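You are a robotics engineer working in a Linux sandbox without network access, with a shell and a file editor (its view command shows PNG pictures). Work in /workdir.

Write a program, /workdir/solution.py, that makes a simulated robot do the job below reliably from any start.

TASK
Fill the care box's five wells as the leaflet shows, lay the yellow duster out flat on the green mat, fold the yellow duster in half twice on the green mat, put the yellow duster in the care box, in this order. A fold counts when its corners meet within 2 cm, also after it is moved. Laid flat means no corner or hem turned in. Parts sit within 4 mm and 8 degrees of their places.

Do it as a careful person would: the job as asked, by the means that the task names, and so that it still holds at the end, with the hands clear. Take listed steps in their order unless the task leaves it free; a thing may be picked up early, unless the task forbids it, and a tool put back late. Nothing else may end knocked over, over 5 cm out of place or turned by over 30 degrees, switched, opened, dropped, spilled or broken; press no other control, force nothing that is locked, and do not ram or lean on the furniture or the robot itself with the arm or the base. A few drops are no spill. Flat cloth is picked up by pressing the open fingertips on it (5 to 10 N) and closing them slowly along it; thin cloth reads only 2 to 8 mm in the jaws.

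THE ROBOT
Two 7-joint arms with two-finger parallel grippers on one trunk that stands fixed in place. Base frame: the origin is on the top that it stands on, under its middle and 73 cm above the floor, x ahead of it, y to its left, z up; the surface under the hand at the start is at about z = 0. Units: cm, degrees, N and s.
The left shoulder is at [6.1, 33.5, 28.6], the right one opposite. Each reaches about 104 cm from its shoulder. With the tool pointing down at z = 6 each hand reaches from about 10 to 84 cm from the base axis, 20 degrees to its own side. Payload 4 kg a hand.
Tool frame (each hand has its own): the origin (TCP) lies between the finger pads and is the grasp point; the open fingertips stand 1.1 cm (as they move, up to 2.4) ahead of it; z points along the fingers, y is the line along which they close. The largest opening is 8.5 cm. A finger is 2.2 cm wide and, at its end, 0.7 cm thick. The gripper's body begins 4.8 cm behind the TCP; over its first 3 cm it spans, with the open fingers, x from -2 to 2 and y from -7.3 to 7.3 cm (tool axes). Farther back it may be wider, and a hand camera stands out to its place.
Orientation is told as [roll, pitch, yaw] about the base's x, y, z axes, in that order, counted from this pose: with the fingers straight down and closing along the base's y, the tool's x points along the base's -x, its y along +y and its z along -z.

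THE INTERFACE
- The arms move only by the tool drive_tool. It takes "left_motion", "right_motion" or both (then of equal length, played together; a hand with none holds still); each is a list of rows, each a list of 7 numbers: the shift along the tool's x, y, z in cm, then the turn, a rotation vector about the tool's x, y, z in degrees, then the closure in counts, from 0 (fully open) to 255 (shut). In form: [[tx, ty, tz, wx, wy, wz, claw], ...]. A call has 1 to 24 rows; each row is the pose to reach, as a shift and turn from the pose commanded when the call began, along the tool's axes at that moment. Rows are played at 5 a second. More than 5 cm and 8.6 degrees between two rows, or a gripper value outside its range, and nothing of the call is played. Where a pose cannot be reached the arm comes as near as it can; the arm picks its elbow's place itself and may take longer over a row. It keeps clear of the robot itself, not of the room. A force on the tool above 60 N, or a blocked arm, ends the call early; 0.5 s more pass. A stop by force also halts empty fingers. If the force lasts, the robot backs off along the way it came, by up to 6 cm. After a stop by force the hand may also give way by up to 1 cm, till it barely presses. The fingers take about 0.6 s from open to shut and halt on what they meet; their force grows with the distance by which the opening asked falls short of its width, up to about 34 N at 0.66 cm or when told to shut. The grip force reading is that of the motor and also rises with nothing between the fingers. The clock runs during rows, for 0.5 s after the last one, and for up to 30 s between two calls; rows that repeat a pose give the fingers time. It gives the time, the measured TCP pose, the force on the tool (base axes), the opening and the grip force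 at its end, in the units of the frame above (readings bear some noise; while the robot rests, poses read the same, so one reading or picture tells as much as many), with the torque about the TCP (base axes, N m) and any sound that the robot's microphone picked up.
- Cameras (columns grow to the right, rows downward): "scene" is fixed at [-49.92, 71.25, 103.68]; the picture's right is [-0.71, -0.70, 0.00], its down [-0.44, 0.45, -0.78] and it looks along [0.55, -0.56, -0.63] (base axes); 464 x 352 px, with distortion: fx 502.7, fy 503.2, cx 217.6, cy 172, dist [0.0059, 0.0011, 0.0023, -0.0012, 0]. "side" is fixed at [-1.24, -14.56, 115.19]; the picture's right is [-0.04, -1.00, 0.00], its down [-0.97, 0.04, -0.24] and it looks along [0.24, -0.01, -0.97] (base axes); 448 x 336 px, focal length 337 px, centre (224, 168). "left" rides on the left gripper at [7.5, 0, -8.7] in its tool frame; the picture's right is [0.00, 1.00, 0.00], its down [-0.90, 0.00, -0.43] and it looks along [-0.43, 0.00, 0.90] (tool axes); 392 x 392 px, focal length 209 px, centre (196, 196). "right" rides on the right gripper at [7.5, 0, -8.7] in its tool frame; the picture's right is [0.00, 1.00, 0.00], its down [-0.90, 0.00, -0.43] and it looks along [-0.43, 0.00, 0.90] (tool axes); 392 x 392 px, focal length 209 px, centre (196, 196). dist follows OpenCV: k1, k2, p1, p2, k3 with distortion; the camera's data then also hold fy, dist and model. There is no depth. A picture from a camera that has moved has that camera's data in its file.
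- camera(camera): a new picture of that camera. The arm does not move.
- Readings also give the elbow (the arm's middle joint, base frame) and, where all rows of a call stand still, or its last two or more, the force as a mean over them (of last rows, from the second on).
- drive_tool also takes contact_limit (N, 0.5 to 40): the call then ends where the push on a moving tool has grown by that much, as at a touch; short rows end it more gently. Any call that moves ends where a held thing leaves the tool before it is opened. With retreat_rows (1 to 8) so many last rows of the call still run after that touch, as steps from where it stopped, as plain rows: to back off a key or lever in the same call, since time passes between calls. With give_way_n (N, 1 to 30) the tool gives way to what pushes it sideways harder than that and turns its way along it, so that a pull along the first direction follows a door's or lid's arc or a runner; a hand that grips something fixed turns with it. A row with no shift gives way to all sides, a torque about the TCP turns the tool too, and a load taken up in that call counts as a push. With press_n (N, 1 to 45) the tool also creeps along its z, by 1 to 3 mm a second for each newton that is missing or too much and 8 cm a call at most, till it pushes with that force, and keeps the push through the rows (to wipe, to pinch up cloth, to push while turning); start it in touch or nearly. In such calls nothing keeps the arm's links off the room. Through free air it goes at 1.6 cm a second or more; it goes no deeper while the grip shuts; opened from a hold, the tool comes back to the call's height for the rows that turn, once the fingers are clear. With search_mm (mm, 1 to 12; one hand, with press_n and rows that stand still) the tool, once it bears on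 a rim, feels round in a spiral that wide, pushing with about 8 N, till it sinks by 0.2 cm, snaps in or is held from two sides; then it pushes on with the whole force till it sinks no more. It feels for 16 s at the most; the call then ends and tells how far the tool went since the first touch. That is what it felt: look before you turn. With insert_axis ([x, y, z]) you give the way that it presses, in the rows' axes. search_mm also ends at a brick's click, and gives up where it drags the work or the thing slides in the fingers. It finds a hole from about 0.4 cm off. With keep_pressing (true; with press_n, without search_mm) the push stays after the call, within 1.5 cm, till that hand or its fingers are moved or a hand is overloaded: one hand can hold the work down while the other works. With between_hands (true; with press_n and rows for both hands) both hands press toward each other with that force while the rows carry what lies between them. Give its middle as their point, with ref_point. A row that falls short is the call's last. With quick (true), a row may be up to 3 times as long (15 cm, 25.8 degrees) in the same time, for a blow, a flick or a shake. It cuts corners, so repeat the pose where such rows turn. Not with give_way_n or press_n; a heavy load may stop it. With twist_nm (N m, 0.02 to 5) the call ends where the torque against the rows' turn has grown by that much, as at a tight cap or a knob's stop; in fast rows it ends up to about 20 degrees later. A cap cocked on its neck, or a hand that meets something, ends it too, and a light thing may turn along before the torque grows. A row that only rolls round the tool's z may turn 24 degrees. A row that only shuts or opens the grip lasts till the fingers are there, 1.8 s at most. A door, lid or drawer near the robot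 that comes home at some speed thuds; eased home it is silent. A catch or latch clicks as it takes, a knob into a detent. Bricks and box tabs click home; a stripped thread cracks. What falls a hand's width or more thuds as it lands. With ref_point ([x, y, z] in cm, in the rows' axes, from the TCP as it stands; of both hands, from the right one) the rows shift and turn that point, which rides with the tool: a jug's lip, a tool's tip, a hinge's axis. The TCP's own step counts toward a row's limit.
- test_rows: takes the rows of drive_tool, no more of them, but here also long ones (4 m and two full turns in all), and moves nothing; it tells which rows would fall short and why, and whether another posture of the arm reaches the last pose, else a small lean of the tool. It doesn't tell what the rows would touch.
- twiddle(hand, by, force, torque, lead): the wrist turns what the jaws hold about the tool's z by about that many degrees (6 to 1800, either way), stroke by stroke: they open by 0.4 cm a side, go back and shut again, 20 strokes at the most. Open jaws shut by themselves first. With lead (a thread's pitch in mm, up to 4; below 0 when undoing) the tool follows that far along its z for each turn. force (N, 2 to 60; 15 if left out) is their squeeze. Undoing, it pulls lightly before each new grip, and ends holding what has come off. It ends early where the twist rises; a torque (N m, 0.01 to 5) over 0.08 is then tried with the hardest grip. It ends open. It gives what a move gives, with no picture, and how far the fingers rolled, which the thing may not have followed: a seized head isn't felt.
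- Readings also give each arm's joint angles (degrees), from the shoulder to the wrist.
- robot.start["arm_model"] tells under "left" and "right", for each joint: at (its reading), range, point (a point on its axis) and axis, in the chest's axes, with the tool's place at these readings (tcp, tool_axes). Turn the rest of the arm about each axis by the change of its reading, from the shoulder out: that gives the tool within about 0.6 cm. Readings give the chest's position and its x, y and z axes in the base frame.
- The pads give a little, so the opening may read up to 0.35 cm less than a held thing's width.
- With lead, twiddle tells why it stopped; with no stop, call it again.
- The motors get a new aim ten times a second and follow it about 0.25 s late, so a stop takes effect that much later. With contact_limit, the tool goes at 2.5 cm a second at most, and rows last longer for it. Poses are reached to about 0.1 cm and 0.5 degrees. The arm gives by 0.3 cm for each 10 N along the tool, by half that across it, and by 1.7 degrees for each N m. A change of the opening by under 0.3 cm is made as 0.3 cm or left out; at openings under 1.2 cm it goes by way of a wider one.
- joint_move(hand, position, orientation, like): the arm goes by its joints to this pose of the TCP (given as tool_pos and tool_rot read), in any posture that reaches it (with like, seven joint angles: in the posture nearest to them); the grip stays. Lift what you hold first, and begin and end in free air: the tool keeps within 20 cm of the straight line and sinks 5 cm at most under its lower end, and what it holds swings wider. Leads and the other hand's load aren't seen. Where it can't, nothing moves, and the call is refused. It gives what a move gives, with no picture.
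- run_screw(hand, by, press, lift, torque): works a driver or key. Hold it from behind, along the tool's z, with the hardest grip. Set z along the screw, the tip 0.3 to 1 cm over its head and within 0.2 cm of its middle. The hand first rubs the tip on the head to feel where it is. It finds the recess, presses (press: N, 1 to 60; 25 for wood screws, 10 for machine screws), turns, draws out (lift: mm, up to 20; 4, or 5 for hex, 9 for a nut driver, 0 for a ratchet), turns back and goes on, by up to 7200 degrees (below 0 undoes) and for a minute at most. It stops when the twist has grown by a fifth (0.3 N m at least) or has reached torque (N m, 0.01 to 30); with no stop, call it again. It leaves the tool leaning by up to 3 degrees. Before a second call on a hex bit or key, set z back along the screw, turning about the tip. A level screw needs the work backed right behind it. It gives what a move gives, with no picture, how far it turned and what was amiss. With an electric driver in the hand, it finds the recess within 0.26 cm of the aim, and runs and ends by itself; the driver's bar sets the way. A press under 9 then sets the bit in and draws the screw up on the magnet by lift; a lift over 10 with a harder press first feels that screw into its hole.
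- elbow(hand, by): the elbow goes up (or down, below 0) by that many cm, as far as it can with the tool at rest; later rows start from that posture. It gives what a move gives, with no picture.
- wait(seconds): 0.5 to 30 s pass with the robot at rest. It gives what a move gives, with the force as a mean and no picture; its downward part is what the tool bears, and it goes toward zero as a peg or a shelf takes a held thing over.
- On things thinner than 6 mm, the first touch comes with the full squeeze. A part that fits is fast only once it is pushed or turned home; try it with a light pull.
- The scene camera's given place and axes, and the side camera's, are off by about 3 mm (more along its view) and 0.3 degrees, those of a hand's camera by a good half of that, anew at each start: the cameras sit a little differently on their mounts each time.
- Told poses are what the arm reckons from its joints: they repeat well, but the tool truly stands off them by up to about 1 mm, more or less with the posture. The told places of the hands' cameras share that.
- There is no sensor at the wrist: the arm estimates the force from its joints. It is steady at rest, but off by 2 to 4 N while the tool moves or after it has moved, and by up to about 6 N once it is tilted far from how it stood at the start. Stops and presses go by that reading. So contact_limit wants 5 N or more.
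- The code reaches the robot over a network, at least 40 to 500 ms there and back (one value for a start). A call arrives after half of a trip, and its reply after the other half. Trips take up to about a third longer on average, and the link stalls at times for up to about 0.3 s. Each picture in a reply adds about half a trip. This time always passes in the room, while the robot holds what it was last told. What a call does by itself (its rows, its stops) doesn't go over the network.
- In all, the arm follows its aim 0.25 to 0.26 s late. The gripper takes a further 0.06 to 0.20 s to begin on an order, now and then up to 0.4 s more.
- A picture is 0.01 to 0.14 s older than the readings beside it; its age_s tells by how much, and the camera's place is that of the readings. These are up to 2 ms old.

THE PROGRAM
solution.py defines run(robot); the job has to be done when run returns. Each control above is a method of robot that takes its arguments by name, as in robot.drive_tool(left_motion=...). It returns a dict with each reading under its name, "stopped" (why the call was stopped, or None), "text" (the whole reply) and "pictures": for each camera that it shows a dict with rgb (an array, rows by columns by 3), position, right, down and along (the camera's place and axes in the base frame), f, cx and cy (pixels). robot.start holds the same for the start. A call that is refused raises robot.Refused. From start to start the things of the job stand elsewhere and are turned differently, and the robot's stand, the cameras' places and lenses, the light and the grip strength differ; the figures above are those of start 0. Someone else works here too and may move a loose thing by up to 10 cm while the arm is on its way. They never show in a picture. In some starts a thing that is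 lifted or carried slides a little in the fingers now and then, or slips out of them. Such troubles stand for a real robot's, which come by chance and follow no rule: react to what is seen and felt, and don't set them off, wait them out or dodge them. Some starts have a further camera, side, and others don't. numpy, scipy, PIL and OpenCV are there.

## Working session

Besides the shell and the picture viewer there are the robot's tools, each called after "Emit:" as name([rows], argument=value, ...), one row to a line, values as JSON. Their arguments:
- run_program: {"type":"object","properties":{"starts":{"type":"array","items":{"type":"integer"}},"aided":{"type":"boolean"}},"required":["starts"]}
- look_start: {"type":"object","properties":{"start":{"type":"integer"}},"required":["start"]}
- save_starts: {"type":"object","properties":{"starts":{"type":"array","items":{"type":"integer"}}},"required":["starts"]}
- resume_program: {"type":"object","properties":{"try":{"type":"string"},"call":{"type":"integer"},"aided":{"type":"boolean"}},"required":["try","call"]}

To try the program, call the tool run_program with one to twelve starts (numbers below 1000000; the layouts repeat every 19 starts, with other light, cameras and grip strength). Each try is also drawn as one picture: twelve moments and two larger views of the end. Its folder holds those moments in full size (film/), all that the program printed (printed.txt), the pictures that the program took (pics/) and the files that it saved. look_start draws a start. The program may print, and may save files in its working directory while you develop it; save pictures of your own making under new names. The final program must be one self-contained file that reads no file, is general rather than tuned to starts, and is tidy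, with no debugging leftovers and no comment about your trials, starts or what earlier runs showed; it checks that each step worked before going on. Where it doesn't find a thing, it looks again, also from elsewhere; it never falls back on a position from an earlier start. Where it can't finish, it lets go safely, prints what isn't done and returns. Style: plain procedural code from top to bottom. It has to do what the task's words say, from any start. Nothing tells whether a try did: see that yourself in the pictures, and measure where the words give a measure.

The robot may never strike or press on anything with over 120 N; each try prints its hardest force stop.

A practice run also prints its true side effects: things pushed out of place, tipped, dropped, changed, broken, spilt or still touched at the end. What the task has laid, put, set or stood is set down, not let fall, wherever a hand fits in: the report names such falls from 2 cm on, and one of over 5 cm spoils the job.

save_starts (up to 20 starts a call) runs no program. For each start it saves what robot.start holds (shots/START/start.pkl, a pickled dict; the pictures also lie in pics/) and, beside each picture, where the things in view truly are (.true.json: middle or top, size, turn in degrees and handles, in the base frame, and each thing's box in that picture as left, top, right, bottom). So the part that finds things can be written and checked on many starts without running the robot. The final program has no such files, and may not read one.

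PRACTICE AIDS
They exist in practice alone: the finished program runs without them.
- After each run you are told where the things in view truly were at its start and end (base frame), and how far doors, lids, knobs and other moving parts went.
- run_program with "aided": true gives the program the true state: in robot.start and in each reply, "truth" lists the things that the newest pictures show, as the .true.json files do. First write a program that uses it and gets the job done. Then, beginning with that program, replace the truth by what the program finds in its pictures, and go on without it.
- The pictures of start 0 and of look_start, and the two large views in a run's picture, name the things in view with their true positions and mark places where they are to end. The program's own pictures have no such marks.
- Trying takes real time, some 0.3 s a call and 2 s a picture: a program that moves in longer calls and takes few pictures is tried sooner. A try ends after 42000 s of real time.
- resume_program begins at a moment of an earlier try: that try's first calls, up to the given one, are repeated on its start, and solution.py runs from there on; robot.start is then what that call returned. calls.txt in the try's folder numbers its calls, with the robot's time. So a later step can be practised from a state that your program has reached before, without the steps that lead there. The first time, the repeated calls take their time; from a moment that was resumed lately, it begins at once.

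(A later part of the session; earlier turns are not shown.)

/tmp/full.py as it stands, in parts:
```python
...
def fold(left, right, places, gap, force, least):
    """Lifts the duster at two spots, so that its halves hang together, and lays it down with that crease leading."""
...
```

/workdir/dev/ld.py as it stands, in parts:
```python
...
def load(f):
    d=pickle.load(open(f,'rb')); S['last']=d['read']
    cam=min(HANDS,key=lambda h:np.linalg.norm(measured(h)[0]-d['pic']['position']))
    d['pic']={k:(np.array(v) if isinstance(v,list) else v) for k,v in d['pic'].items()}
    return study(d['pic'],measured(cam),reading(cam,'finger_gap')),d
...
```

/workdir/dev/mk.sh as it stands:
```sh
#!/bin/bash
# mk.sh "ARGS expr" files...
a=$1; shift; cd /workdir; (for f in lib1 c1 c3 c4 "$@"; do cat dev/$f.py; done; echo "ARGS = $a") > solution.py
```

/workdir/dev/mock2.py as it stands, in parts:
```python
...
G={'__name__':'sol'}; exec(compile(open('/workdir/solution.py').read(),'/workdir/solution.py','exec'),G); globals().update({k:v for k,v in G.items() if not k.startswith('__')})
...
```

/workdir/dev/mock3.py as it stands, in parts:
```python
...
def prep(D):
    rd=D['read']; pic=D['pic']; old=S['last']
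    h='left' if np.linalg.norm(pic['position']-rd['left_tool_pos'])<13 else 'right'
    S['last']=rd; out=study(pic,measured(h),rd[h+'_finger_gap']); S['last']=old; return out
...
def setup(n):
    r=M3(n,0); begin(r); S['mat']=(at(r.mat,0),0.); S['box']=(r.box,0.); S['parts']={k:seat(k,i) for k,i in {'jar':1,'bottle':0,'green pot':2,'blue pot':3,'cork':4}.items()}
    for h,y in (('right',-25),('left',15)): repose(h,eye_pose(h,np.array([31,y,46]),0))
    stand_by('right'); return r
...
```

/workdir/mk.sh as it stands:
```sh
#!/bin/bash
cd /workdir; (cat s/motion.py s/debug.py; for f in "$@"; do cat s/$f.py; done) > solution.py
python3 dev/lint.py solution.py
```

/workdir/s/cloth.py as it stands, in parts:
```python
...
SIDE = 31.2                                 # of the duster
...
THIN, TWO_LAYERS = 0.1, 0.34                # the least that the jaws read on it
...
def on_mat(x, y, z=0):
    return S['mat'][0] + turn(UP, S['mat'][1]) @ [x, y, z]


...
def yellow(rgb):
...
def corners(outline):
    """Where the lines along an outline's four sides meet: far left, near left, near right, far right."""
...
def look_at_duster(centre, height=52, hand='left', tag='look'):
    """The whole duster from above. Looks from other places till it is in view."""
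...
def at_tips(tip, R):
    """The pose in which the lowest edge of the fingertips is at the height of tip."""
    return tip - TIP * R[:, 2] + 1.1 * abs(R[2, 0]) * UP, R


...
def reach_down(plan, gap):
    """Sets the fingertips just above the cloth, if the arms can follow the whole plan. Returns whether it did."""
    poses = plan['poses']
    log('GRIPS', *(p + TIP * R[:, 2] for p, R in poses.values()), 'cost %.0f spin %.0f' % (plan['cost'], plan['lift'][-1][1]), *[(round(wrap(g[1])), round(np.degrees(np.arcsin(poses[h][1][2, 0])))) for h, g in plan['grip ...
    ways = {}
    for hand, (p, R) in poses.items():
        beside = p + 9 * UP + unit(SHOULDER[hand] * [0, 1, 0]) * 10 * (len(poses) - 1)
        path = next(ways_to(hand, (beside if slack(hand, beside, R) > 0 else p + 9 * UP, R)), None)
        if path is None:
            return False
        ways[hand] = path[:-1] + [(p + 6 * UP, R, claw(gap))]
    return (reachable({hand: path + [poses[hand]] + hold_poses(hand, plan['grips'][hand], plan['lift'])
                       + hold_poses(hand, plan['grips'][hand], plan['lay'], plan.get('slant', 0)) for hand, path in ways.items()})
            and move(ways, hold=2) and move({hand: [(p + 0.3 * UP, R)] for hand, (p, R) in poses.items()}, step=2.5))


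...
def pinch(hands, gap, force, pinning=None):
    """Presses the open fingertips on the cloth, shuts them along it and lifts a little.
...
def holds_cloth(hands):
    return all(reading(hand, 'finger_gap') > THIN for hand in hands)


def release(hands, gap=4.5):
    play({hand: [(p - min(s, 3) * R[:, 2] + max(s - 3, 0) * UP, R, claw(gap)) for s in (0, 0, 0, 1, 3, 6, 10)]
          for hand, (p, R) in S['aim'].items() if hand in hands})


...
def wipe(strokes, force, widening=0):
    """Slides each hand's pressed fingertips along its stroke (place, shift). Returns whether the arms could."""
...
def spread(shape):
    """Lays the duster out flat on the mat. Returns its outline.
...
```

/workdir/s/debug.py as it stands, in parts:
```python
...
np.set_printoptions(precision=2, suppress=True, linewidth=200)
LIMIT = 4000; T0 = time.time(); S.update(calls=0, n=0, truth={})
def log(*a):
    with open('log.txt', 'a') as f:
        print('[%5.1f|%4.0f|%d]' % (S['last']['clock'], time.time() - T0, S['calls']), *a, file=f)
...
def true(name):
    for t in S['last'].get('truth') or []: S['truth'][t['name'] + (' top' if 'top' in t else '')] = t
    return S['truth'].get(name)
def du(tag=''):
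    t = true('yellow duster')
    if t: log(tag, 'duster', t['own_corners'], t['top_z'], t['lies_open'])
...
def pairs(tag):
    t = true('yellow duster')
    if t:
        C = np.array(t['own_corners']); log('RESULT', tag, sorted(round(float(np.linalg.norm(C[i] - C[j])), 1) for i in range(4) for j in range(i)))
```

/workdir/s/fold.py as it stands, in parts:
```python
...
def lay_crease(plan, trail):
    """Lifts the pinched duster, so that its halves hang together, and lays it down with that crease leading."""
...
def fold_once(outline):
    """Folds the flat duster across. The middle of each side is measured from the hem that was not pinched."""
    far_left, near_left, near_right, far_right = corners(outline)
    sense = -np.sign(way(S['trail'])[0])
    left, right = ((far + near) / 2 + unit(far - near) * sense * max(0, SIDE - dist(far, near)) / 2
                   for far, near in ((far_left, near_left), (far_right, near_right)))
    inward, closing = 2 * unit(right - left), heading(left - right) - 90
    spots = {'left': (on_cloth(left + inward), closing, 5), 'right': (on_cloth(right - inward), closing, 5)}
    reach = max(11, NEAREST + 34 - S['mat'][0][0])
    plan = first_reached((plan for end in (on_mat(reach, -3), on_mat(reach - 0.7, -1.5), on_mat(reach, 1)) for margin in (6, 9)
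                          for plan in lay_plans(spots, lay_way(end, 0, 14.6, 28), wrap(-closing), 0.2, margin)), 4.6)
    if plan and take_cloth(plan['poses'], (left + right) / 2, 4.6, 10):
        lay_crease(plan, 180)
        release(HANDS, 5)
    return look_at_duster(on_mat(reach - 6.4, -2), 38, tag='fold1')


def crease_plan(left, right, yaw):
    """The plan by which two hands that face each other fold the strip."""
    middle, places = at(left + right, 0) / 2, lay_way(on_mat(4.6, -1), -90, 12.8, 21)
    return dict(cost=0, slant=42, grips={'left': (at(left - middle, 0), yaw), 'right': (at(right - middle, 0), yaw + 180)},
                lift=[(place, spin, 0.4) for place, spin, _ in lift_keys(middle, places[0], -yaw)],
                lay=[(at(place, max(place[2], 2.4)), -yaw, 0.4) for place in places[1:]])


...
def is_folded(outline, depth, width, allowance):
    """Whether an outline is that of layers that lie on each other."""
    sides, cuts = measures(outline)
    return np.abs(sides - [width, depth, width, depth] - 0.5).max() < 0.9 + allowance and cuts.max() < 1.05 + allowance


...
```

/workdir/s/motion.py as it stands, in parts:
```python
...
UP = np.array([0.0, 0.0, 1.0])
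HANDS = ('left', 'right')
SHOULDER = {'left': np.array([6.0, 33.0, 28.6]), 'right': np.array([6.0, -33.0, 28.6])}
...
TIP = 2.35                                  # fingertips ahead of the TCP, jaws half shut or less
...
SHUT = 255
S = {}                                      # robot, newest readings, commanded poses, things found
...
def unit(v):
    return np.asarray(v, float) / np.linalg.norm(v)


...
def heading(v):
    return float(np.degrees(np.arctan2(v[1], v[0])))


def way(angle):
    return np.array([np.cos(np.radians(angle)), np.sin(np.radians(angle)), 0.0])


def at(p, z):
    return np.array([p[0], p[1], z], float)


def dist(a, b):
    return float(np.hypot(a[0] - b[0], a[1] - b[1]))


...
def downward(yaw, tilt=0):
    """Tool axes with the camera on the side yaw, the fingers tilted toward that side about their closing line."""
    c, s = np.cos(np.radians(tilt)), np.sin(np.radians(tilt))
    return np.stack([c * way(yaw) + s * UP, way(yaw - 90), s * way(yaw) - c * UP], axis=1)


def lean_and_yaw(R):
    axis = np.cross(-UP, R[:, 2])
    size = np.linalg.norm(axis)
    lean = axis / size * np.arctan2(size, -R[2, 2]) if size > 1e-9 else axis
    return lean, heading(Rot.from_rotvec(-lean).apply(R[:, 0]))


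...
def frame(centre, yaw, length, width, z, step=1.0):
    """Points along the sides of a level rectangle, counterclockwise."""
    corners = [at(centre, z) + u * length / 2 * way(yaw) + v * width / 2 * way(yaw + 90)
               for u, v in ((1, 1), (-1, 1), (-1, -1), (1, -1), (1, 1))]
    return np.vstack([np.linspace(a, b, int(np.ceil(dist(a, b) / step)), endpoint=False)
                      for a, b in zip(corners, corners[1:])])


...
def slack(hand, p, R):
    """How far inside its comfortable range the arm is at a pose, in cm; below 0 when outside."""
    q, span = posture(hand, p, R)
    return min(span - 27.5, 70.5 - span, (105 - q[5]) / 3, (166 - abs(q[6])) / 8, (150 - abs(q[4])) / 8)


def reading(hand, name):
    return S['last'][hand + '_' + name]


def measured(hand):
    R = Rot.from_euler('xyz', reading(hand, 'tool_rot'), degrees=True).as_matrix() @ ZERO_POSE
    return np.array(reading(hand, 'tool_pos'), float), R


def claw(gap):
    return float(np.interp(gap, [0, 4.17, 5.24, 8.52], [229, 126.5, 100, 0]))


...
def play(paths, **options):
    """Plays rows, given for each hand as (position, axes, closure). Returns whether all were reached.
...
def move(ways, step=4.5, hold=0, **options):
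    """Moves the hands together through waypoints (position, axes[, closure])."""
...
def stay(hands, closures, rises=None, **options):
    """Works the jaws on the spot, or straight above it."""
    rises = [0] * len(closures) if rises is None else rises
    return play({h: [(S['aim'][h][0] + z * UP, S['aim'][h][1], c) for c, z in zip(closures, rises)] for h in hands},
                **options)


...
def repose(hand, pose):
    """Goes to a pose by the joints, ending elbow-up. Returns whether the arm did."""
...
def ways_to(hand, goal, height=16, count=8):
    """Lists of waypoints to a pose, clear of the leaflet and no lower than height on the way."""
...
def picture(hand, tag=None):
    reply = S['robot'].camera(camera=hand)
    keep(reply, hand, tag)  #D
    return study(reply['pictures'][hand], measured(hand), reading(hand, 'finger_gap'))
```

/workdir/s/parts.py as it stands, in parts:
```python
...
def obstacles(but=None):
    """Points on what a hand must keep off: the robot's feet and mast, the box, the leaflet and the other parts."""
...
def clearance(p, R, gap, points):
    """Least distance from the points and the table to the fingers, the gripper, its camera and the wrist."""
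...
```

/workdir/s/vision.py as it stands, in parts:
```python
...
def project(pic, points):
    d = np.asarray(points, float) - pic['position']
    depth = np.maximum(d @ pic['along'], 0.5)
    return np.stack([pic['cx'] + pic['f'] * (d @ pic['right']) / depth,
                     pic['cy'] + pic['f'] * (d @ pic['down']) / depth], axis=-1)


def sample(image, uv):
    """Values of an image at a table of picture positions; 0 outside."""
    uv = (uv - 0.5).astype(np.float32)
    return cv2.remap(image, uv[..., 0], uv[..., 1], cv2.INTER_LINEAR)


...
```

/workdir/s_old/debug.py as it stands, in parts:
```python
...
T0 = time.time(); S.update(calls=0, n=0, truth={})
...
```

```bash
cd /workdir; cat s/parts.py
```

```text
# ---------------------------------------------------------------- planning a part's move

def body(name, middle, axes):
    return middle + SKINS[name, 0.8][0] @ axes.T


def obstacles(but=None):
    """Points on what a hand must keep off: the robot's feet and mast, the box, the leaflet and the other parts."""
    points = [ring(ORIGIN, 4.8, z) for z in (2, 5)] + [frame([-2.5, 0], 0, 17.5, 5, z) for z in (8, 11)]
    points += [ring([-0.3 * z, 0], 2.5, 10 + z, 8) for z in range(0, 50, 3)]
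    points += [ring(s, 6.0, z, 24) for s in SHOULDER.values() for z in range(2, 36, 2)]
    centre, yaw = S['box']
    points += [frame(centre, yaw, BOX_LENGTH - d, BOX_WIDTH - d, BOX_RIM, 0.5) for d in (0, 2 * BOX_WALL)]
    points += [frame(centre + WELL_ROW * way(yaw), yaw, INSERT_WIDTH, BOX_WIDTH - 2, WELL_TOP)]
    points += [body(name, pose[:3], part_axes(pose)[0])[::2] for name, pose in S['parts'].items() if name != but]
    return np.vstack(points + [leaflet()])


def leaflet():
    return in_box([[15 + 0.35 * z, y, z] for y in range(-26, 17, 3) for z in range(3, 28, 3)])


def in_box(points):
    centre, yaw = S['box']
    return centre + np.asarray(points, float) @ turn(UP, yaw).T


def well_mouth(index):
    return in_box([WELL_ROW, (*WELLS, SLOT)[index][0], WELL_TOP])


def clearance(p, R, gap, points):
    """Least distance from the points and the table to the fingers, the gripper, its camera and the wrist."""
    q = (points[np.linalg.norm(points - p + 12 * R[:, 2], axis=1) < 24] - p) @ R
    q[:, 1] = np.abs(q[:, 1])
    tip = np.interp(gap, [4, 8.5], [TIP, 1.1])
    boxes = np.array([[-1.1, gap / 2, tip - 3.8, 1.1, gap / 2 + 0.75, tip],
                      [-1.4, gap / 2, -4.8, 1.4, gap / 2 + 2.6, tip - 3.4],
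                      [-2, 0, -9, 2, 7.3, -4.8], [-4.2, 0, -WRIST, 4.2, 4.6, -7.8], [0, 0, -14, 10.5, 3, -7.2]])
    outside = np.maximum(boxes[:, None, :3] - q, q - boxes[:, None, 3:])
    apart = np.linalg.norm(np.maximum(outside, 0), axis=2) + np.minimum(outside.max(axis=2), 0)
    above_table = p[2] + np.minimum(boxes[2:, :3] * R[2], boxes[2:, 3:] * R[2]).sum(axis=1).min() - 0.6
    return float(np.min(apart - [[0], [0.2], [0.5], [1], [1]], initial=min(5, above_table)))


def hand_cost(hand, p, R, gap, points, need):
    """What speaks against going straight down to a pose; infinite if the hand cannot."""
    reach = min(slack(hand, p + z * UP, R) for z in (0, 12))
    room = min(clearance(p + z * UP, R, gap, points) for z in (0, 3, 9)) if reach >= 0 else -1
    if room < need:
        return np.inf
    wrist = p - WRIST * R[:, 2]
    crossing = max(0, 32 - dist(wrist, SHOULDER[other(hand)]))
    return 4 * max(0, 3 - reach) + 15 * max(0, need + 1 - room) + 0.04 * abs(posture(hand, p, R)[0][6]) + 2 * crossing


def stands(name, pose):
    up = part_axes(pose)[0, 2, 2]
    return (abs(up) if name == 'cork' else up) > 0.97


def grips(name, pose, tilt):
    """Tool poses that grip a part as it stands or lies, each with the width that the jaws span."""
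    size, A = PARTS[name]['size'], part_axes(pose)[0]
    on_end = abs(A[2, 2]) > 0.97
    if name == 'cork':
        lines = [(heading(A[:, k]) + s, size[k]) for k in (0, 1) for s in (90, -90) if abs(A[2, k]) < 0.5]
    else:
        lines = [(pose[3] + a, size[0]) for a in range(0, 360, 15 if on_end else 180)]
    if abs(A[2, 2]) < 0.2 and size[2] < 7.5:
        lines += [(pose[3] + a, size[2]) for a in (90, -90)]
    below = 1.15 * np.cos(np.radians(tilt)) + 1.1 * abs(np.sin(np.radians(tilt)))
    found = []
    for yaw, width in lines:
        if on_end:
            pad = pose[:3] + (PARTS[name]['bare'] + below - size[2] / 2) * UP
        else:
            pad = pose[:3] + 0.5 * A[:, 2] * (name != 'cork' and abs(way(yaw) @ A[:, 2]) > 0.1)
            pad[2] = max(pad[2] - 0.2, floor_under(pad[None])[0] + 0.35 + below)
        found.append((pad - (TIP - 1.15) * downward(yaw, tilt)[:, 2], downward(yaw, tilt), width))
    return found


def staging_spot():
    return at(S['mat'][0], MAT_TOP) - turn(UP, S['mat'][1]) @ [6, 11, 0]


def raising_costs(name, points):
    """For a part that lies on the mat with its top toward each heading: what speaks against gripping it to stand it up."""
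    p = staging_spot() + 2.8 * UP
    costs = np.array([min(hand_cost(hand, p, downward(a + 180, 50), 6, points, 0.3) for hand in HANDS)
                      for a in range(0, 360, 15)])
    costs = np.minimum(costs, np.roll(costs, 12)) if name == 'cork' else costs
    return np.maximum(costs, np.maximum(np.roll(costs, 1), np.roll(costs, -1)) / 2)


def best_put(hand, name, hold, goal, points, raising=None):
    """The cheapest (cost, pose) in which a hand sets a held part down: in a well, or standing or lying on the mat."""
    offset, relative, width = hold
    upright = np.degrees(np.arctan2(relative[0, 2], -relative[2, 2]))
    upright = wrap(2 * upright) / 2 if name == 'cork' else upright
    if abs(relative[1, 2]) > 0.5:
        tilts = (0,) if goal == 'lie' else ()
    else:
        tilts = (wrap(upright + 90), wrap(upright - 90)) if goal == 'lie' else (upright,)
    foot = at(well_mouth(goal), BOX_WALL) if isinstance(goal, int) else staging_spot()
    best = (np.inf, None)
    for tilt in (t for t in tilts if abs(t) < 61):
        for yaw in range(0, 360, 15):
            R = downward(S['box'][1] + yaw, tilt)
            A = R @ relative
            askance = abs(A[:, 0] @ way(S['box'][1] + 90)) * (name == 'cork')
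            if isinstance(goal, int) and askance > 0.1:
                continue
            cost = 0.5 * abs(tilt) + 0.3 * max(0, -tilt)
            cost += raising[round(heading(A[:, 2]) / 15) % 24] if goal == 'lie' else 6 * askance
            p = foot + half_height(name, A[None])[0] * UP - R @ offset
            if cost < best[0]:
                best = min(best, (cost + hand_cost(hand, p, R, width + 0.9, points, 0.1), (p, R)), key=lambda b: b[0])
    return best


def plan_moves(name, index, spare, need):
    """Ways to bring a part into its well, or a step nearer to that by way of the mat; the best first."""
    pose, points = S['parts'][name], obstacles(name)
    A, upright = part_axes(pose)[0], stands(name, pose)
    goals = {index: 0, 'stand': 30} if upright else {'stand': 0, 'lie': 60}
    raising = None if upright else raising_costs(name, points)
    plans = []
    for tilt in (0, 10, -10, 20, -20, 30, -30, 40, -40, 50, -50, 60):
        if upright and len(plans) > 5 and 0.7 * abs(tilt) > sorted(plan['cost'] for plan in plans)[2]:
            break
        for hand in HANDS:
            takes = [(hand_cost(hand, p, R, min(width + spare, 8.5), points, need), p, R, width)
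                     for p, R, width in grips(name, pose, tilt)]
            for cost, p, R, width in sorted(takes, key=lambda take: take[0])[:2 if len(takes) > 6 else 6]:
                hold = ((pose[:3] - p) @ R, R.T @ A, width)
                for goal, detour in goals.items() if cost < np.inf else ():
                    more, put = best_put(hand, name, hold, goal, points, raising)
                    if more < np.inf:
                        plans.append(dict(cost=cost + more + detour + 0.2 * abs(tilt), hand=hand, tilt=tilt, goal=goal,
                                          take=(p, R), put=put, hold=hold, gap=min(width + spare, 8.5)))
                    if more < 20 and cost < 20:
                        break
    return sorted(plans, key=lambda plan: plan['cost'])


def carry_way(name, plan, lead):
    """Waypoints for the loaded hand, as low as is clear of everything; lead is the arm's way to the part."""
    hand, (offset, relative, width) = plan['hand'], plan['hold']
    points = obstacles(name)
    tree, load = spatial.cKDTree(points), body(name, offset, relative)[::3]
    choices = sorted(((rise, bow) for rise in np.arange(2.5, 15, 1.25) for bow in (0, 6, -6, 12, -12, 20, -20)),
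                     key=lambda c: c[0] + 0.2 * abs(c[1]))
    refusals = 0
    for rise, bow in choices:
        z = max(plan['take'][0][2], plan['put'][0][2]) + rise
        ends = raised(plan['take'], z), raised(plan['put'], z)
        for p, R in route(hand, *ends, bow, 24)[::-1]:
            carried = p + load @ R.T
            if (carried[:, 2].min() < 1.5 or tree.query(carried, distance_upper_bound=1.3)[0].min() < 1.3
                    or slack(hand, p, R) < -1 or clearance(p, R, width, points) < 0.8):
                break
        else:
            path = [ends[0]] + route(hand, *ends, bow)
            if reachable({hand: lead + path + [plan['put']]}):
                return path
            refusals += 1
            if refusals == 4:
                break
    return None


def hover(hand, pose):
    """Goes by the joints to a place well above a pose. Returns whether the arm did."""
    return any(repose(hand, raised(pose, z)) for z in (26, 22, 18))


def choose_move(name, index):
    """The best plan for a part that the arm can follow, with the other hand parked. Where it has no way, it goes by its joints."""
    for by_joints, spare, need in ((False, 2.2, 0.3), (True, 2.2, 0.3), (False, 1.0, -0.4), (True, 1.0, -0.4)):
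        failures = {hand: 0 for hand in HANDS}
        for plan in plan_moves(name, index, spare, need):
            hand = plan['hand']
            if failures[hand] < 4:
                park(other(hand))
                if by_joints:
                    move({hand: [raised(S['aim'][hand], 26)]})
                    lead = hover(hand, plan['take']) and reachable({hand: [plan['take']]}) and [plan['take']]
                else:
                    lead = free_way(hand, plan['take'])
                plan['way'] = lead and carry_way(name, plan, lead)
                log('PLAN', name, hand, plan['goal'], 'cost %.0f tilt %d w %.1f' % (plan['cost'], plan['tilt'], plan['hold'][2]), plan['take'][0], round(lean_and_yaw(plan['take'][1])[1]), round(lean_and_yaw(plan['put'][1])[1]), by_joints, bool(lead), plan['way'] and plan['way'][4][0])  #D
                if plan['way'] or lead and by_joints:
                    return plan
                failures[hand] += 1
    return None


# ---------------------------------------------------------------- looking round

def view(hand, eye, yaw=0):
    """A picture from a hand's camera at about eye, or None if the arm does not get there."""
    pose = eye_pose(hand, eye, yaw)
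    if pose is None:
        return None
    if dist(S['aim'][other(hand)][0], pose[0]) < 36:
        park(other(hand))
    return picture(hand, 'view') if travel(hand, pose) else None


def views_of(place, height):
    """Pictures of a place from several sides, one at a time."""
    for side, yaw in ((0, 0), (12, 30), (-12, -30), (0, -70), (0, 70)):
        eye = np.array([max(place[0] + 8, 24), place[1] + side, height])
        for hand in sorted(HANDS, key=lambda h: abs(dist(eye, SHOULDER[h]) - 45)):
            pic = view(hand, eye, yaw)
            if pic:
                yield pic
                break


def search_part(name, place):
    """Looks for a part round a place, then all over the table, and notes where it and the loose ones near it are."""
    box = S['box'][0]
    for centre, height in ((place, 32), (box - [22, 0, 0], 44), (box - [22, -30, 0], 44), (box - [8, 24, 0], 44)):
        pics = []
        for pic in views_of(centre, height):
            pics.append(pic)
            pose = find_part(name, pics) if len(pics) > 1 else None
            if pose is not None:
                S['parts'][name] = pose
                told(name)  #D
                for near in set(S['parts']) - S['seated'] - {name}:
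                    pose = find_part(near, pics, S['parts'][near], 9, 0.45)
                    S['parts'][near] = S['parts'][near] if pose is None else pose
                return
            if len(pics) == 3:
                break
    raise Failed(f'the {name} is nowhere to be seen')


def first_look():
    """Finds the mat and the box. Returns the pictures."""
    pics = []
    for x, shift in ((36, 0), (30, 14), (42, -14)):
        move({h: [(np.array([x, measured(h)[0][1] + shift, 40.0]), S['aim'][h][1])] for h in HANDS}, hold=1)
        pics += [picture(hand, 'first') for hand in HANDS]
        S['mat'], S['box'] = find_mat(pics), find_box(pics)
        if S['mat'] and S['box']:
            return pics
    raise Failed('the mat or the box is nowhere to be seen')


def read_leaflet():
    """The well for each part, in the order of work. The sizes tell all but the two pots, whose order the leaflet shows."""
    for eye in ([0, -18, 30], [-2, -10, 30], [2, -20, 27]):
        R = downward(S['box'][1] + 180, -15)
        move({'right': [(in_box(eye) - R @ EYE, R)]}, hold=1)
        pic = picture('right', 'leaflet')
        sheet = cover(pic, in_box([[15 + 0.35 * z, y, z] for y in (-25, 0) for z in (1, 25)])) & (pic['open'] > 0)
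        tone = pic['tone']
        paper = np.median(tone[sheet & (tone[..., 1] >= np.percentile(tone[sheet][:, 1], 70))], axis=0)
        red, blue = ((tone - paper) @ np.float32(tint) for tint in ([1, -1, 0], [0, -1, 1]))
        spots = [blur(sheet * shade, 3) for shade in (-red - np.abs(blue), np.minimum(blue, -2 * red))]
        (_, green, _, at_green), (_, slate, _, at_blue) = (cv2.minMaxLoc(spot) for spot in spots)
        apart = np.subtract(at_green, at_blue)
        log('leaflet', green, slate, at_green, at_blue)  #D
        if min(green, slate) > 0.04 and 2 * abs(apart[1]) < abs(apart[0]) < 60:
            pots = ('green pot', 'blue pot')[::1 if apart[0] * (pic['right'] @ way(S['box'][1] + 90)) > 0 else -1]
            return {'jar': 1, 'bottle': 0, pots[0]: 2, pots[1]: 3, 'cork': 4}
    raise Failed('the leaflet cannot be read')


def survey(pics):
    """Brings both arms to their working posture and finds the parts."""
    move({'right': [(at(S['aim']['right'][0] - [10, 0, 0], 38), downward(180))]})
    for hand, y in (('right', -25), ('left', 15)):
        pose = eye_pose(hand, np.array([31, y, 46]), 0)
        if not repose(hand, pose):
            park(other(hand))
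            repose(hand, pose)
        pics.append(picture(hand, 'survey'))
    poses = {name: find_part(name, pics) for name in PARTS}
    S['parts'] = {name: pose for name, pose in poses.items() if pose is not None}
    for name in S['parts']: told(name)  #D
    for name in set(PARTS) - set(S['parts']):
        search_part(name, in_box([-22, -8, 0]))


# ---------------------------------------------------------------- filling the wells

def take_part(name, plan):
    """Checks from close by that the part is where planned, and grips it. Returns whether the hand holds it."""
    hand, (p, R), width = plan['hand'], plan['take'], plan['hold'][2]
    was = S['parts'][name]
    above = raised(plan['take'], was[2] + half_height(name, part_axes(was))[0] + 5)
    travel(hand, above)
    stay([hand], [0])
    pic = picture(hand, 'over_' + name[:3])
    pose = find_part(name, [pic], was, 13, 0.4)
    if pose is None or abs(wrap(pose[4] - was[4])) > 35:
        log('NOT THERE', name, was, pose)  #D
        search_part(name, was)
        pose = S['parts'][name]
        if dist(pose, was) > 0.9 or abs(wrap(pose[4] - was[4])) > 35:
            return False
        park(other(hand))
        travel(hand, above)
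    elif was[4] % 90:
        pose = climb(lambda guesses: rate(name, [pic], guesses)[0], was, [0.4, 0.4, 0, 5, 0, 0], 3)[0]
    S['parts'][name] = pose
    told(name)  #D
    p, R, spanned = min(grips(name, pose, plan['tilt']), key=lambda grip: np.linalg.norm(grip[1] - R))
    if dist(pose, was) > 0.9 or spanned != width or np.linalg.norm(R - plan['take'][1]) > 0.35:
        log('MOVED', name, was, pose)  #D
        return False
    plan['take'], plan['hold'] = (p, R), ((pose[:3] - p) @ R, R.T @ part_axes(pose)[0], width)
    settle(hand, (at(p, S['aim'][hand][0][2]), R, claw(plan['gap'])))
    if move({hand: [(p, R)]}, step=0.5, contact_limit=10):
        stay([hand], [claw(width + 0.8), SHUT, SHUT])
        show(hand, 'gripped')  #D
        if abs(reading(hand, 'finger_gap') - width) < 0.5:
            return True
    let_go(hand, plan['gap'])
    return False


def let_go(hand, gap):
    stay([hand], [claw(gap)] * 6, [0, 0, 1.5, 4, 7, 10])


def holds_part(hand, width):
    return reading(hand, 'finger_gap') > width - 0.7


def set_down(hand, pose, width):
    p, R = pose
    move({hand: [(p + 1.5 * UP, R)]}, step=2.5, hold=1)
    move({hand: [(p - 0.8 * UP, R)]}, step=0.25, contact_limit=6)
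    show(hand, 'staged')  #D
    let_go(hand, width + 1.6)


def set_on_mat(name, plan):
    (p, R), (offset, relative, width) = plan['put'], plan['hold']
    set_down(plan['hand'], plan['put'], width)
    A = R @ relative
    tilt = 90 * round(np.degrees(np.arccos(np.clip(A[2, 2], -1, 1))) / 90)
    if tilt == 90:
        angles = [heading(A[:, 2]), 90, 90 * (name == 'cork' and abs(A[2, 1]) > 0.7)]
    else:
        angles = [heading(A[:, 0]) * (name == 'cork'), 0, 0]
    S['parts'][name] = resting(name, np.array([[*(p + R @ offset), *angles]]))[0]


def refit_box(pic, hidden=False):
    """Notes the box's place from a close picture. Returns its pose (x, y, yaw, rise), or None if it is not there."""
    for name in S['seated']:
        pose = S['parts'][name]
        hidden = hidden | cover(pic, body(name, pose[:3], 1.1 * part_axes(pose)[0]))
    box, contrast = fit_box(pic, [*S['box'][0][:2], S['box'][1]], 0.5, hidden)
    log('box', box, 'contrast %.2f' % contrast, (true('care box') or {}).get('centre'))  #D
    if contrast < 0.35:
        return None
    S['box'] = at(box, 0), float(box[2])
    return box


def seat(name, index):
    return np.array([*at(well_mouth(index), BOX_WALL + PARTS[name]['size'][2] / 2), S['box'][1], 0, 0])


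def aim_at_well(name, plan):
    """The pose that sets the held part's foot in its well's mouth, from one picture of both; None if the box has gone."""
    hand, (offset, relative, width) = plan['hand'], plan['hold']
    p, R = measured(hand)
    pic = picture(hand, 'held_' + name[:3])
    box = refit_box(pic, cover(pic, p + body(name, offset, 1.15 * relative) @ R.T))
    if box is None:
        return None
    middle, A = fit_held(name, pic, p + R @ offset + box[3] * UP, R @ relative, R)
    axis = A[:, 2] * np.sign(A[2, 2])
    foot = (middle - axis * PARTS[name]['size'][2] / 2 - p) @ R
    log('held', S['guess'])  #D
    if axis[2] < np.cos(np.radians(2.5)):
        R = turn(np.cross(axis, UP), np.degrees(np.arccos(axis[2]))) @ R
    if name == 'cork':
        R = turn(UP, wrap(2 * (box[2] - heading(A[:, 0]))) / 2) @ R
    return well_mouth(plan['goal']) + box[3] * UP - R @ foot, R


def insert(name, plan):
    """Lowers a held part into its well, feeling round for the mouth if it meets the rim. Returns whether it is in."""
    hand, (p, R), width = plan['hand'], plan['put'], plan['hold'][2]
    depth = WELL_TOP - BOX_WALL
    probes = 0.15 * np.array([i * way(0) + j * way(60) for i in range(-4, 5) for j in range(-2, 3)])
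    probes = probes[np.argsort(np.linalg.norm(probes * [1, 1.6, 0], axis=1))]
    for height, tries in ((4, 9), (2.5, 9), (5, 23)):
        settle(hand, (p + (depth + height) * UP, R))
        target = holds_part(hand, width) and aim_at_well(name, plan)
        if not target:
            return False
        mouth, R = target
        p = mouth - depth * UP
        for probe in probes[:tries] @ turn(UP, lean_and_yaw(R)[1]).T:
            settle(hand, (mouth + probe + 0.8 * UP, R), step=1.5)
            t = true(NAMES[name]); log('probe', probe, t and np.array(t['centre']) - true('care box')['centre'] - [WELL_ROW, (*WELLS, SLOT)[plan['goal']][0], 0])  #D
            move({hand: [(p + probe - 0.5 * UP, R)]}, step=0.25, contact_limit=6)
            sunk = mouth[2] - measured(hand)[0][2]
            log('sunk %.2f' % sunk, reading(hand, 'wrist_force'))  #D
            if not holds_part(hand, width):
                return False
            if sunk > 1.2:
                return True
            stay([hand], [SHUT], [0.6])
    return False


def move_part(name, index):
    """One grip's worth of bringing a part to its well."""
    plan = choose_move(name, index)
    if plan is None:
        search_part(name, S['parts'][name])
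        plan = choose_move(name, index)
    if plan is None:
        raise Failed(f'no hand can take the {name} where it is')
    hand, width = plan['hand'], plan['hold'][2]
    if not take_part(name, plan):
        return
    if plan['way']:
        move({hand: [raised(S['aim'][hand], plan['way'][0][0][2])] + plan['way'][1:]}, step=2.5)
    else:
        move({hand: [raised(S['aim'][hand], 26)]}, step=2.5)
        if not hover(hand, plan['put']):
            return set_down(hand, plan['take'], width)
    if holds_part(hand, width) and plan['goal'] == index and insert(name, plan):
        let_go(hand, width + 0.9)
        S['parts'][name] = seat(name, index)
        S['seated'].add(name)
    elif not holds_part(hand, width):
        log('LOST', name)  #D
        place = measured(hand)[0]
        let_go(hand, 8.5)
        search_part(name, place)
    elif plan['goal'] == index:
        put_back(name, plan)
    else:
        set_on_mat(name, plan)


def put_back(name, plan):
    """Stands a part that would not go in on the mat, and finds the box anew."""
    hand = plan['hand']
    plan['take'], plan['put'] = S['aim'][hand], best_put(hand, name, plan['hold'], 'stand', obstacles(name))[1]
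    move({hand: [raised(plan['take'], 20)] + route(hand, raised(plan['take'], 20), raised(plan['put'], 20))}, step=2.5)
    set_on_mat(name, plan)
    for pic in views_of(S['box'][0] - [8, 0, 0], 44):
        box = find_box([pic])
        if box:
            S['box'] = box
            return
    raise Failed('the box is nowhere to be seen')


def unseated(wells):
    """The parts that no picture shows standing in their wells."""
    doubtful = set(wells)
    for count, pic in enumerate(views_of(in_box([WELL_ROW + 4, 0, 0]), 32)):
        refit_box(pic)
        for name in list(doubtful):
            gain, seen = rate(name, [pic], seat(name, wells[name]) + np.outer([0, 2.2], np.eye(6)[2]))
            log('seat', name, gain, seen)  #D
            if gain[0] > max(2 + 0.2 * seen[0], 0.9 * gain[1]):
                doubtful.remove(name)
        if not doubtful or count == 2:
            break
    return doubtful


def fill_wells():
    pics = first_look()
    wells = read_leaflet()
    survey(pics)
    for _ in range(2):
        for name, index in wells.items():
            for _ in range(12):
                if name not in S['seated']:
                    move_part(name, index)
            if name not in S['seated']:
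                raise Failed(f'the {name} does not go into its well')
        S['seated'] -= unseated(wells)
        if len(S['seated']) == len(wells):
            return
        for name in set(wells) - S['seated']:
            search_part(name, S['parts'][name])
    raise Failed('a part does not stay in its well')
```

```bash
cd /workdir; python3 - <<'E'
s=open('s/cloth.py').read()
old=s[s.index("    ways = {}\n    for hand, (p, R) in poses.items():"):s.index("        if path is None:\n            return False\n        ways[hand]")]
new='''    ways, points = {}, obstacles()
    for hand, (p, R) in poses.items():
        beside = p + 9 * UP + unit(SHOULDER[hand] * [0, 1, 0]) * 10 * (len(poses) - 1)
        roomy = all(clearance(place, R, 8.5, points) > 1 for place in np.linspace(at(beside, 16), p + 6 * UP, 5))
        path = next(ways_to(hand, (beside if roomy and slack(hand, beside, R) > 0 else p + 9 * UP, R)), None)
'''
s=s.replace(old,new); open('s/cloth.py','w').write(s)
s=open('s/fold.py').read()
s=s.replace("""    left, right = ((far + near) / 2 + unit(far - near) * sense * max(0, SIDE - dist(far, near)) / 2
""","""    left, right = ((far + near) / 2 + unit(far - near) * (sense * max(0, SIDE - dist(far, near)) / 2 - 0.25)
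""")
open('s/fold.py','w').write(s)
E
cat > s/x11.py <<'E'


V = {}
MODES = dict(A=dict(start=1.8, lift=5, draw=2.2), Z1=dict(start=8, lift=5, draw=2.2), Z2=dict(start=8, lift=5, draw=2.2),
             Z3=dict(start=8, lift=4, draw=0), M=dict(start=5, lift=5, draw=2.2), Z4=dict(start=8, lift=5, draw=0))


def open_side(pic, tip, yaw):
    """The place on the ridge's line where the strip's open side lies."""
    steps = np.arange(-12, 4, 0.1)
    places = at(tip, 0.5) + steps[:, None, None] * way(yaw) + np.array([-4.5, -3, 3, 4.5])[:, None] * way(yaw + 90)
    cloth = sample(yellow(pic['rgb'].astype(np.float32)) * pic['open'], project(pic, places)) > 0.5
    return tip + np.median(steps[cloth.argmax(axis=0)]) * way(yaw)


def tip_of(hand):
    p, R = measured(hand)
    return p + TIP * R[:, 2]


def fold_again(outline, full):
    far_left, near_left, near_right, far_right = corners(outline)
    far, near = (far_left + far_right) / 2, (near_left + near_right) / 2
    yaw, mode = heading(far - near), V['mode']
    back, aside, M = way(yaw), 0.4 * way(yaw + 90), MODES[mode]
    left, right, axes = at(far - V['inset'] * back + aside, 0.5), at(near + M['start'] * back + aside, 1.2), downward(yaw + 180, -20)
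    poses = {'left': at_tips(left, downward(yaw, V['tilt'])), 'right': at_tips(right, axes)}
    plan = dict(crease_plan(left, at(near + 1.8 * back + aside, 1.2), yaw), poses=poses)
    folded = False
    if reach_down(plan, 4.4) or repose('right', (poses['right'][0] + [-4, -20, 20], axes)) and reach_down(plan, 4.4):
        du('before')
        move({'right': [(*poses['right'], claw(6.5))]}, hold=1)
        pinch(['left'], 4.4, 6)
        picture('left', 'ridge_l')
        if reading('left', 'finger_gap') > TWO_LAYERS:
            left, right = tip_of('left'), right + (M['draw'] + 0.5) * back
            move({'left': [at_tips(at(left + draw * back, M['lift']), downward(yaw, -17)) for draw in (0, M['draw'])],
                  'right': [at_tips(right + draw * back, axes) for draw in (-M['draw'], 0)]}, step=1.5, hold=1)
            left = left + M['draw'] * back
            du('arch')
            if mode == 'Z3':
                stay(['right'], [claw(4), claw(2.5), claw(1.3), SHUT, SHUT])
                right = at(right, 3.2)
                move({'left': [at_tips(at(left, 5.5), downward(yaw, -17))], 'right': [at_tips(right, axes)]}, step=1, hold=1)
            hem = at(open_side(picture('right', 'arch'), right, yaw), 1.2) + 1.9 * back
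            log('HEM', right, hem)
            if mode in ('A', 'M'):
                gaps, shares = [4, 2.5, 1.3], [0, 0, 0]
            elif mode == 'Z2':
                gaps, shares = [5, 4, 3.2, 2.5, 1.9, 1.4, 1.25, 1.25, 1.25], list(np.linspace(0.1, 1, 9))
            else:
                gaps, shares = ([1.25] * 3 if mode == 'Z3' else [4, 2.5, 1.25]) + [1.25] * 9, [0] * 4 + list(np.linspace(0.1, 1, 8))
            play({'right': [(*at_tips(right + f * (hem - right), axes), c) for f, c in zip(shares + shares[-1:] * 3, [claw(g) for g in gaps + gaps[-1:]] + [SHUT] * 2)]})
            right = right + shares[-1] * (hem - right)
            gaps = [reading(h, 'finger_gap') for h in HANDS]
            move({'right': [at_tips(at(right, 2.6), axes)]}, step=0.7, hold=1)
            log('GAPS', gaps, [reading(h, 'finger_gap') for h in HANDS], tip_of('left'), tip_of('right')); du('grip'); picture('right', 'ridge_r')
            if full and TWO_LAYERS < reading('right', 'finger_gap') < 0.8 and holds_cloth(HANDS):
                lay_crease(crease_plan(left, right, yaw), 90)
                folded = True
            else:
                move({'right': [at_tips(right, axes)]}, step=1)
                release(['right'], 4)
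                move({'left': [at_tips(at(left - f * (M['draw'] + 0.5) * back, z), downward(yaw, -12)) for f, z in ((0, 3), (1, 2.6), (1, 1.2))]}, step=1.2)
        else:
            move({'left': [at_tips(at(tip_of('left'), 1.2), poses['left'][1])]}, step=1)
        release(HANDS, 4)
    if folded:
        return look_at_duster(on_mat(4.6, 4, 0.7), 30, 'right', tag='fold2'), True
    return None, False


def stretch_strip(outline):
    far_left, near_left, near_right, far_right = corners(outline)
    out, back = unit(far_left - far_right), unit(far_left + far_right - near_left - near_right)
    more = np.clip((32.4 - dist(far_left, far_right)) / 2, 1, 7)
    wipe({'left': (far_left - 3 * out - 2.2 * back, more * out), 'right': (far_right + 3 * out - 2.2 * back, -more * out)}, 5)


def good_strip(shape):
    C = np.array(true('yellow duster')['own_corners'])
    d = sorted(dist(C[i], C[j]) for i in range(4) for j in range(i))
    log('STRIP', np.round(d, 1))
    return d[1] < 1.4 and d[2] > 30.2 and is_folded(shape['outline'], SIDE / 2, SIDE, 0.4)


def put_duster_away():
    shape = look_at_duster(on_mat(-8, 33), 46, tag='heap')
    S.update(held=[], trail=90)
    n = int(round(S['robot'].start['left_tool_pos'][0] * 100))
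    for attempt in range(9):
        outline = spread(shape)
        log('RESULT flat')
        shape = fold_once(outline)
        pairs('fold1')
        for k in range(7):
            if not good_strip(shape):
                break
            n += 1; V.update((dict(inset=1.25, tilt=-9), dict(inset=1.3, tilt=0))[n // 6 % 2], mode=list(MODES)[n % 6]); log('VAR', V, k)
            full = k >= 4 or time.time() - T0 > LIMIT - 700 or corners(shape['outline'])[0][0] > on_mat(18, 0)[0]
            new, folded = fold_again(shape['outline'], full)
            if folded:
                shape = new
                pairs('fold2')
                break
            shape = look_at_duster(on_mat(5, -2), 38, tag='strip')
            for _ in range(2):
                if time.time() - T0 > LIMIT:
                    return
                if not good_strip(shape):
                    stretch_strip(shape['outline'])
                    shape = look_at_duster(on_mat(5, -2), 38, tag='strip')
        if time.time() - T0 > LIMIT - 1700:
            return
E
sed -i 's/^LIMIT = 4000/LIMIT = 5200/' s/debug.py; ./mk.sh vision places models parts cloth fold main x3 x11; cat dev/mock3.py; cat dev/lint.py
```

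```text
"""planner check: real pictures of run 012, kinematic robot"""
import sys,glob; sys.argv=[0]+sys.argv[1:]
exec(open('/workdir/dev/mock2.py').read().split("if __name__")[0])
def prep(D):
    rd=D['read']; pic=D['pic']; old=S['last']
    h='left' if np.linalg.norm(pic['position']-rd['left_tool_pos'])<13 else 'right'
    S['last']=rd; out=study(pic,measured(h),rd[h+'_finger_gap']); S['last']=old; return out
class M3(Mock):
    def reply(s,*a,**k):
        r=Mock.reply(s,*a,**k)
        for h in HANDS: r[h+'_finger_gap']=max(r[h+'_finger_gap'],.2)
        return r
    def drive_tool(s,**kw):
        if kw.pop('quick',0): return s.reply()
        r=Mock.drive_tool(s,**kw); a,b=(limbs(h,*s.pose[h]) for h in HANDS)
        room=(np.linalg.norm(a[:,None,:3]-b[:,:3],axis=2)-a[:,None,3]-b[:,3]).min()
        if room<1.5: print('ROOM',room,s.t)
        return r
def setup(n):
    r=M3(n,0); begin(r); S['mat']=(at(r.mat,0),0.); S['box']=(r.box,0.); S['parts']={k:seat(k,i) for k,i in {'jar':1,'bottle':0,'green pot':2,'blue pot':3,'cork':4}.items()}
    for h,y in (('right',-25),('left',15)): repose(h,eye_pose(h,np.array([31,y,46]),0))
    stand_by('right'); return r
def shape_of(f):
    D=pickle.load(open(f,'rb')); t=[t for t in D['truth'] or [] if 'duster' in t['name']]
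    return trace(prep(D),t[0]['centre'] if t else S['mat'][0])
if __name__=='__main__':
    os.makedirs('/tmp/m3',exist_ok=True); os.chdir('/tmp/m3'); os.system('rm -f log.txt')
    for d in sorted(glob.glob('/workdir/runs/'+sys.argv[1]),key=lambda d:int(d.split('start')[1])):
        n=int(d.split('start')[1])
        for f in sorted(glob.glob(d+'/p[0-9]*.pkl')):
            tag=f.split('_')[-1][:-4]
            if tag not in sys.argv[2].split(','): continue
            r=setup(n); sh=shape_of(f); t0=time.time(); t=r.t; log('====',n,tag)
            S.update(held=[] if tag=='heap' else [on_mat(2,-14)] if tag=='op0' else [on_mat(-14,-11),on_mat(-14,12)],trail=90 if tag=='op0' else 0,repeats=int(tag not in('heap','op0')),missed=[],aligned=True,vary=lambda:[(.3,25,0,False),(.3,25,1,True)][n%2])
            ok=drag_out(sh) if tag=='heap' else smooth_corners(sh['outline']) if tag=='op8' else lay_out(sh,4.2,7,.3)
            print(n,tag,ok,'%.1f/%.0f'%(time.time()-t0,r.t-t),end=' | ')
import sys,ast,builtins,symtable
src=open(sys.argv[1]).read(); top=symtable.symtable(src,'s','exec')
have={s.get_name() for s in top.get_symbols() if s.is_assigned() or s.is_imported() or s.is_namespace()}
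used=set()
def walk(t):
    for s in t.get_symbols():
        if s.is_global() and s.is_referenced(): used.add(s.get_name())
    for c in t.get_children(): walk(c)
walk(top); used|={s.get_name() for s in top.get_symbols() if s.is_referenced()}
bad=used-have-set(dir(builtins))
if bad: print('UNDEFINED',bad)
if len(sys.argv)>2: print('unused',have-used)
```

```bash
cd /workdir; cat > dev/mock5.py <<'E'
exec(open('/workdir/dev/mock3.py').read().split("if __name__=='__main__':\n    os.makedirs('/tmp/m3'")[0])
os.makedirs('/tmp/m3',exist_ok=True); os.chdir('/tmp/m3'); os.system('rm -f log.txt')
r=setup(0)
for f in sorted(glob.glob('/workdir/runs/046*/p*_arch.pkl')):
    D=pickle.load(open(f,'rb')); pic=prep(D); old=S['last']; S['last']=D['read']; p,R=measured('right'); S['last']=old
    tip=p+TIP*R[:,2]; yaw=lean_and_yaw(R)[1]+180
    print(f[-20:],(open_side(pic,tip,yaw)-tip).round(1))
seen=set(); G['TWO_LAYERS']=0.15
G['open_side']=lambda pic,tip,yaw: tip-(MODES[V['mode']]['start'])*way(yaw)
for n in range(19):
    r=setup(n)
    if tuple(S['mat'][0]) in seen: continue
    seen.add(tuple(S['mat'][0])); log('====',n,S['mat'][0]); print('====',S['mat'][0]); S.update(trail=0)
    r.cloth=frame(on_mat(4.6,-3),0,15.6,31.2,.4,.25); o=fold_once(frame(on_mat(0,0),4,31,31,0,.25))['outline']
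    for k,mode in enumerate(MODES):
        V.update(inset=1.3,tilt=-9*(k%2),mode=mode); print(mode,fold_again(o,k==5)[1],end=' ')
        if k<5: look_at_duster(on_mat(5,-2),38)
        if k==2: stretch_strip(o); look_at_duster(on_mat(5,-2),38)
E
python3 dev/mock5.py 2>&1 | tail -60; grep -c GRIPS /tmp/m3/log.txt; grep -E "TEST|REFUS|SHORT" /tmp/m3/log.txt | head
```

```text
ROOM 0.7611590012549625 305.8999999999941
ROOM -1.2686271533739353 309.59999999999394
M False Z4 True ==== [39.5 33.5  0. ]
ROOM 1.3787994834972128 71.30000000000038
ROOM 0.8490884826007896 86.80000000000054
ROOM -4.812355928536182 90.70000000000057
ROOM -3.727765731247281 92.8000000000006
ROOM -5.516483109298933 96.50000000000064
A False ROOM 0.8914030740647583 134.3000000000008
ROOM -4.801060417368466 138.20000000000073
ROOM -3.705431225947102 140.30000000000067
ROOM -5.535239276683525 144.0000000000005
Z1 False ROOM 0.9007097071091223 181.59999999999908
ROOM -4.778623397969239 185.499999999999
ROOM -3.6846241425520434 187.59999999999894
ROOM -5.514679645512272 191.2999999999988
Z2 False ROOM 1.419437640345576 263.5999999999958
ROOM 0.6190485961612726 265.29999999999575
ROOM 1.4110198564118495 266.8999999999957
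ROOM -4.272239965489511 269.1999999999956
ROOM -4.3548800214891115 270.89999999999554
ROOM -6.5400712470626985 274.59999999999536
Z3 False ROOM -3.159761218484169 314.89999999999355
ROOM -1.962231606991156 316.99999999999346
ROOM -4.505285211784999 320.6999999999933
M False ROOM 1.2854184766854697 356.3999999999916
ROOM 0.49418348124191347 358.09999999999155
ROOM 1.0549815994250622 364.49999999999125
Z4 True ==== [34.5 28.5  0. ]
ROOM 1.0084187848548671 70.30000000000037
ROOM -3.6393770386426834 89.70000000000056
ROOM -3.457950028729911 91.80000000000058
ROOM -4.558991573759273 95.50000000000063
A False ROOM -3.5957545469898253 137.20000000000073
ROOM -3.409101930937548 139.30000000000067
ROOM -4.535303790008924 143.0000000000005
Z1 False ROOM -3.5883147426810895 184.499999999999
ROOM -3.3985376412040855 186.59999999999894
ROOM -4.529902765239188 190.2999999999988
Z2 False ROOM 1.431032075367317 262.5999999999958
ROOM 0.7065218972417862 264.29999999999575
ROOM 1.4211443473904195 265.8999999999957
ROOM -4.0345694258323315 268.1999999999956
ROOM -4.33894838891577 269.89999999999554
ROOM -4.6953448064199454 273.59999999999536
Z3 False ROOM -1.898139562891478 313.89999999999355
ROOM -1.4615827161072756 315.99999999999346
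ROOM -2.92216976845115 319.6999999999933
M False ROOM 1.3148852534625428 355.3999999999916
ROOM 0.600690133074635 357.09999999999155
ROOM 0.4189755370293966 363.09999999999127
ROOM 0.3345487744366942 379.29999999999046
Z4 True ==== [34.5 18.5  0. ]
A False Z1 False Z2 False Z3 False M False Z4 True ==== [39.5 18.5  0. ]
ROOM 0.7167836827103296 95.50000000000063
A False ROOM 0.7088921745403338 143.0000000000005
Z1 False ROOM 0.7137096448034894 190.2999999999988
Z2 False ROOM 1.0333528624976518 263.29999999999603
Z3 False ROOM 1.0546901571445337 309.39999999999395
M False Z4 True 56
```

```bash
cd /workdir; python3 - <<'E'
s=open('s/x11.py').read()
s=s.replace("""                release(['right'], 4)
""","""                step_aside()
""").replace("""            move({'left': [at_tips(at(tip_of('left'), 1.2), poses['left'][1])]}, step=1)
        release(HANDS, 4)
""","""            step_aside()
            move({'left': [at_tips(at(tip_of('left'), 1.2), poses['left'][1])]}, step=1)
        release(HANDS if folded else ['left'], 4)
""").replace("def fold_again(outline, full):","""def step_aside():
    p, R = S['aim']['right']
    play({'right': [(p + [0, y, z], R, claw(4)) for y, z in ((0, 0), (0, 0), (0, 1.5), (0, 3.5), (-1, 5), (-5, 6), (-9, 7), (-13, 8), (-17, 9))]})


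def fold_again(outline, full):""")
open('s/x11.py','w').write(s)
E
./mk.sh vision places models parts cloth fold main x3 x11; python3 dev/mock5.py 2>&1 | cut -c1-60 | grep -vE "ROOM (1|0\.[6-9])" | head -50
```

```text
start69/p37_arch.pkl [-1.4  0.   0. ]
start70/p45_arch.pkl [-1.5 -0.   0. ]
start71/p33_arch.pkl [-1.6 -0.   0. ]
start72/p27_arch.pkl [-1.7  0.   0. ]
start73/p39_arch.pkl [-1.7 -0.1  0. ]
start74/p29_arch.pkl [-1.6 -0.   0. ]
start75/p30_arch.pkl [-12.   -0.2   0. ]
start76/p36_arch.pkl [-1.9  0.   0. ]
start77/p31_arch.pkl [-1.6 -0.   0. ]
start78/p31_arch.pkl [-5.6 -0.1  0. ]
start79/p30_arch.pkl [-0.8  0.   0. ]
start80/p33_arch.pkl [-0.4  0.   0. ]
==== [39.5  8.5  0. ]
A False Z1 False Z2 False Z3 False M False Z4 True ==== [39.
A False Z1 False Z2 False Z3 False M False Z4 True ==== [39.
A False Z1 False Z2 False Z3 False M False Z4 True ==== [39.
ROOM 0.4941834812419046 354.0999999999917
Z4 True ==== [34.5 28.5  0. ]
ROOM 0.4189755370293966 359.0999999999915
ROOM 0.3345487744367013 375.2999999999907
Z4 True ==== [34.5 18.5  0. ]
A False Z1 False Z2 False Z3 False M False Z4 True ==== [39.
A False Z1 False Z2 False Z3 False M False Z4 True 
```

```bash
cd /workdir; python3 - <<'E'
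s=open('s/x11.py').read()
s=s.replace("np.median(steps[cloth.argmax(axis=0)]) * way(yaw)","np.median(steps[cloth.argmax(axis=0)[cloth.any(axis=0)]] if cloth.any() else -1.8) * way(yaw)").replace("1.2) + 1.9 * back","1.2) + 1.8 * back")
open('s/x11.py','w').write(s)
E
./mk.sh vision places models parts cloth fold main x3 x11; python3 dev/mock5.py 2>&1 | cut -c1-60 | head -13
```

```text
start69/p37_arch.pkl [-1.4  0.   0. ]
start70/p45_arch.pkl [-1.5 -0.   0. ]
start71/p33_arch.pkl [-1.6 -0.   0. ]
start72/p27_arch.pkl [-1.7  0.   0. ]
start73/p39_arch.pkl [-1.7 -0.1  0. ]
start74/p29_arch.pkl [-1.6 -0.   0. ]
start75/p30_arch.pkl [0.2 0.  0. ]
start76/p36_arch.pkl [-1.9  0.   0. ]
start77/p31_arch.pkl [-1.6 -0.   0. ]
start78/p31_arch.pkl [0.9 0.  0. ]
start79/p30_arch.pkl [-0.8  0.   0. ]
start80/p33_arch.pkl [-0.4  0.   0. ]
==== [39.5  8.5  0. ]
```

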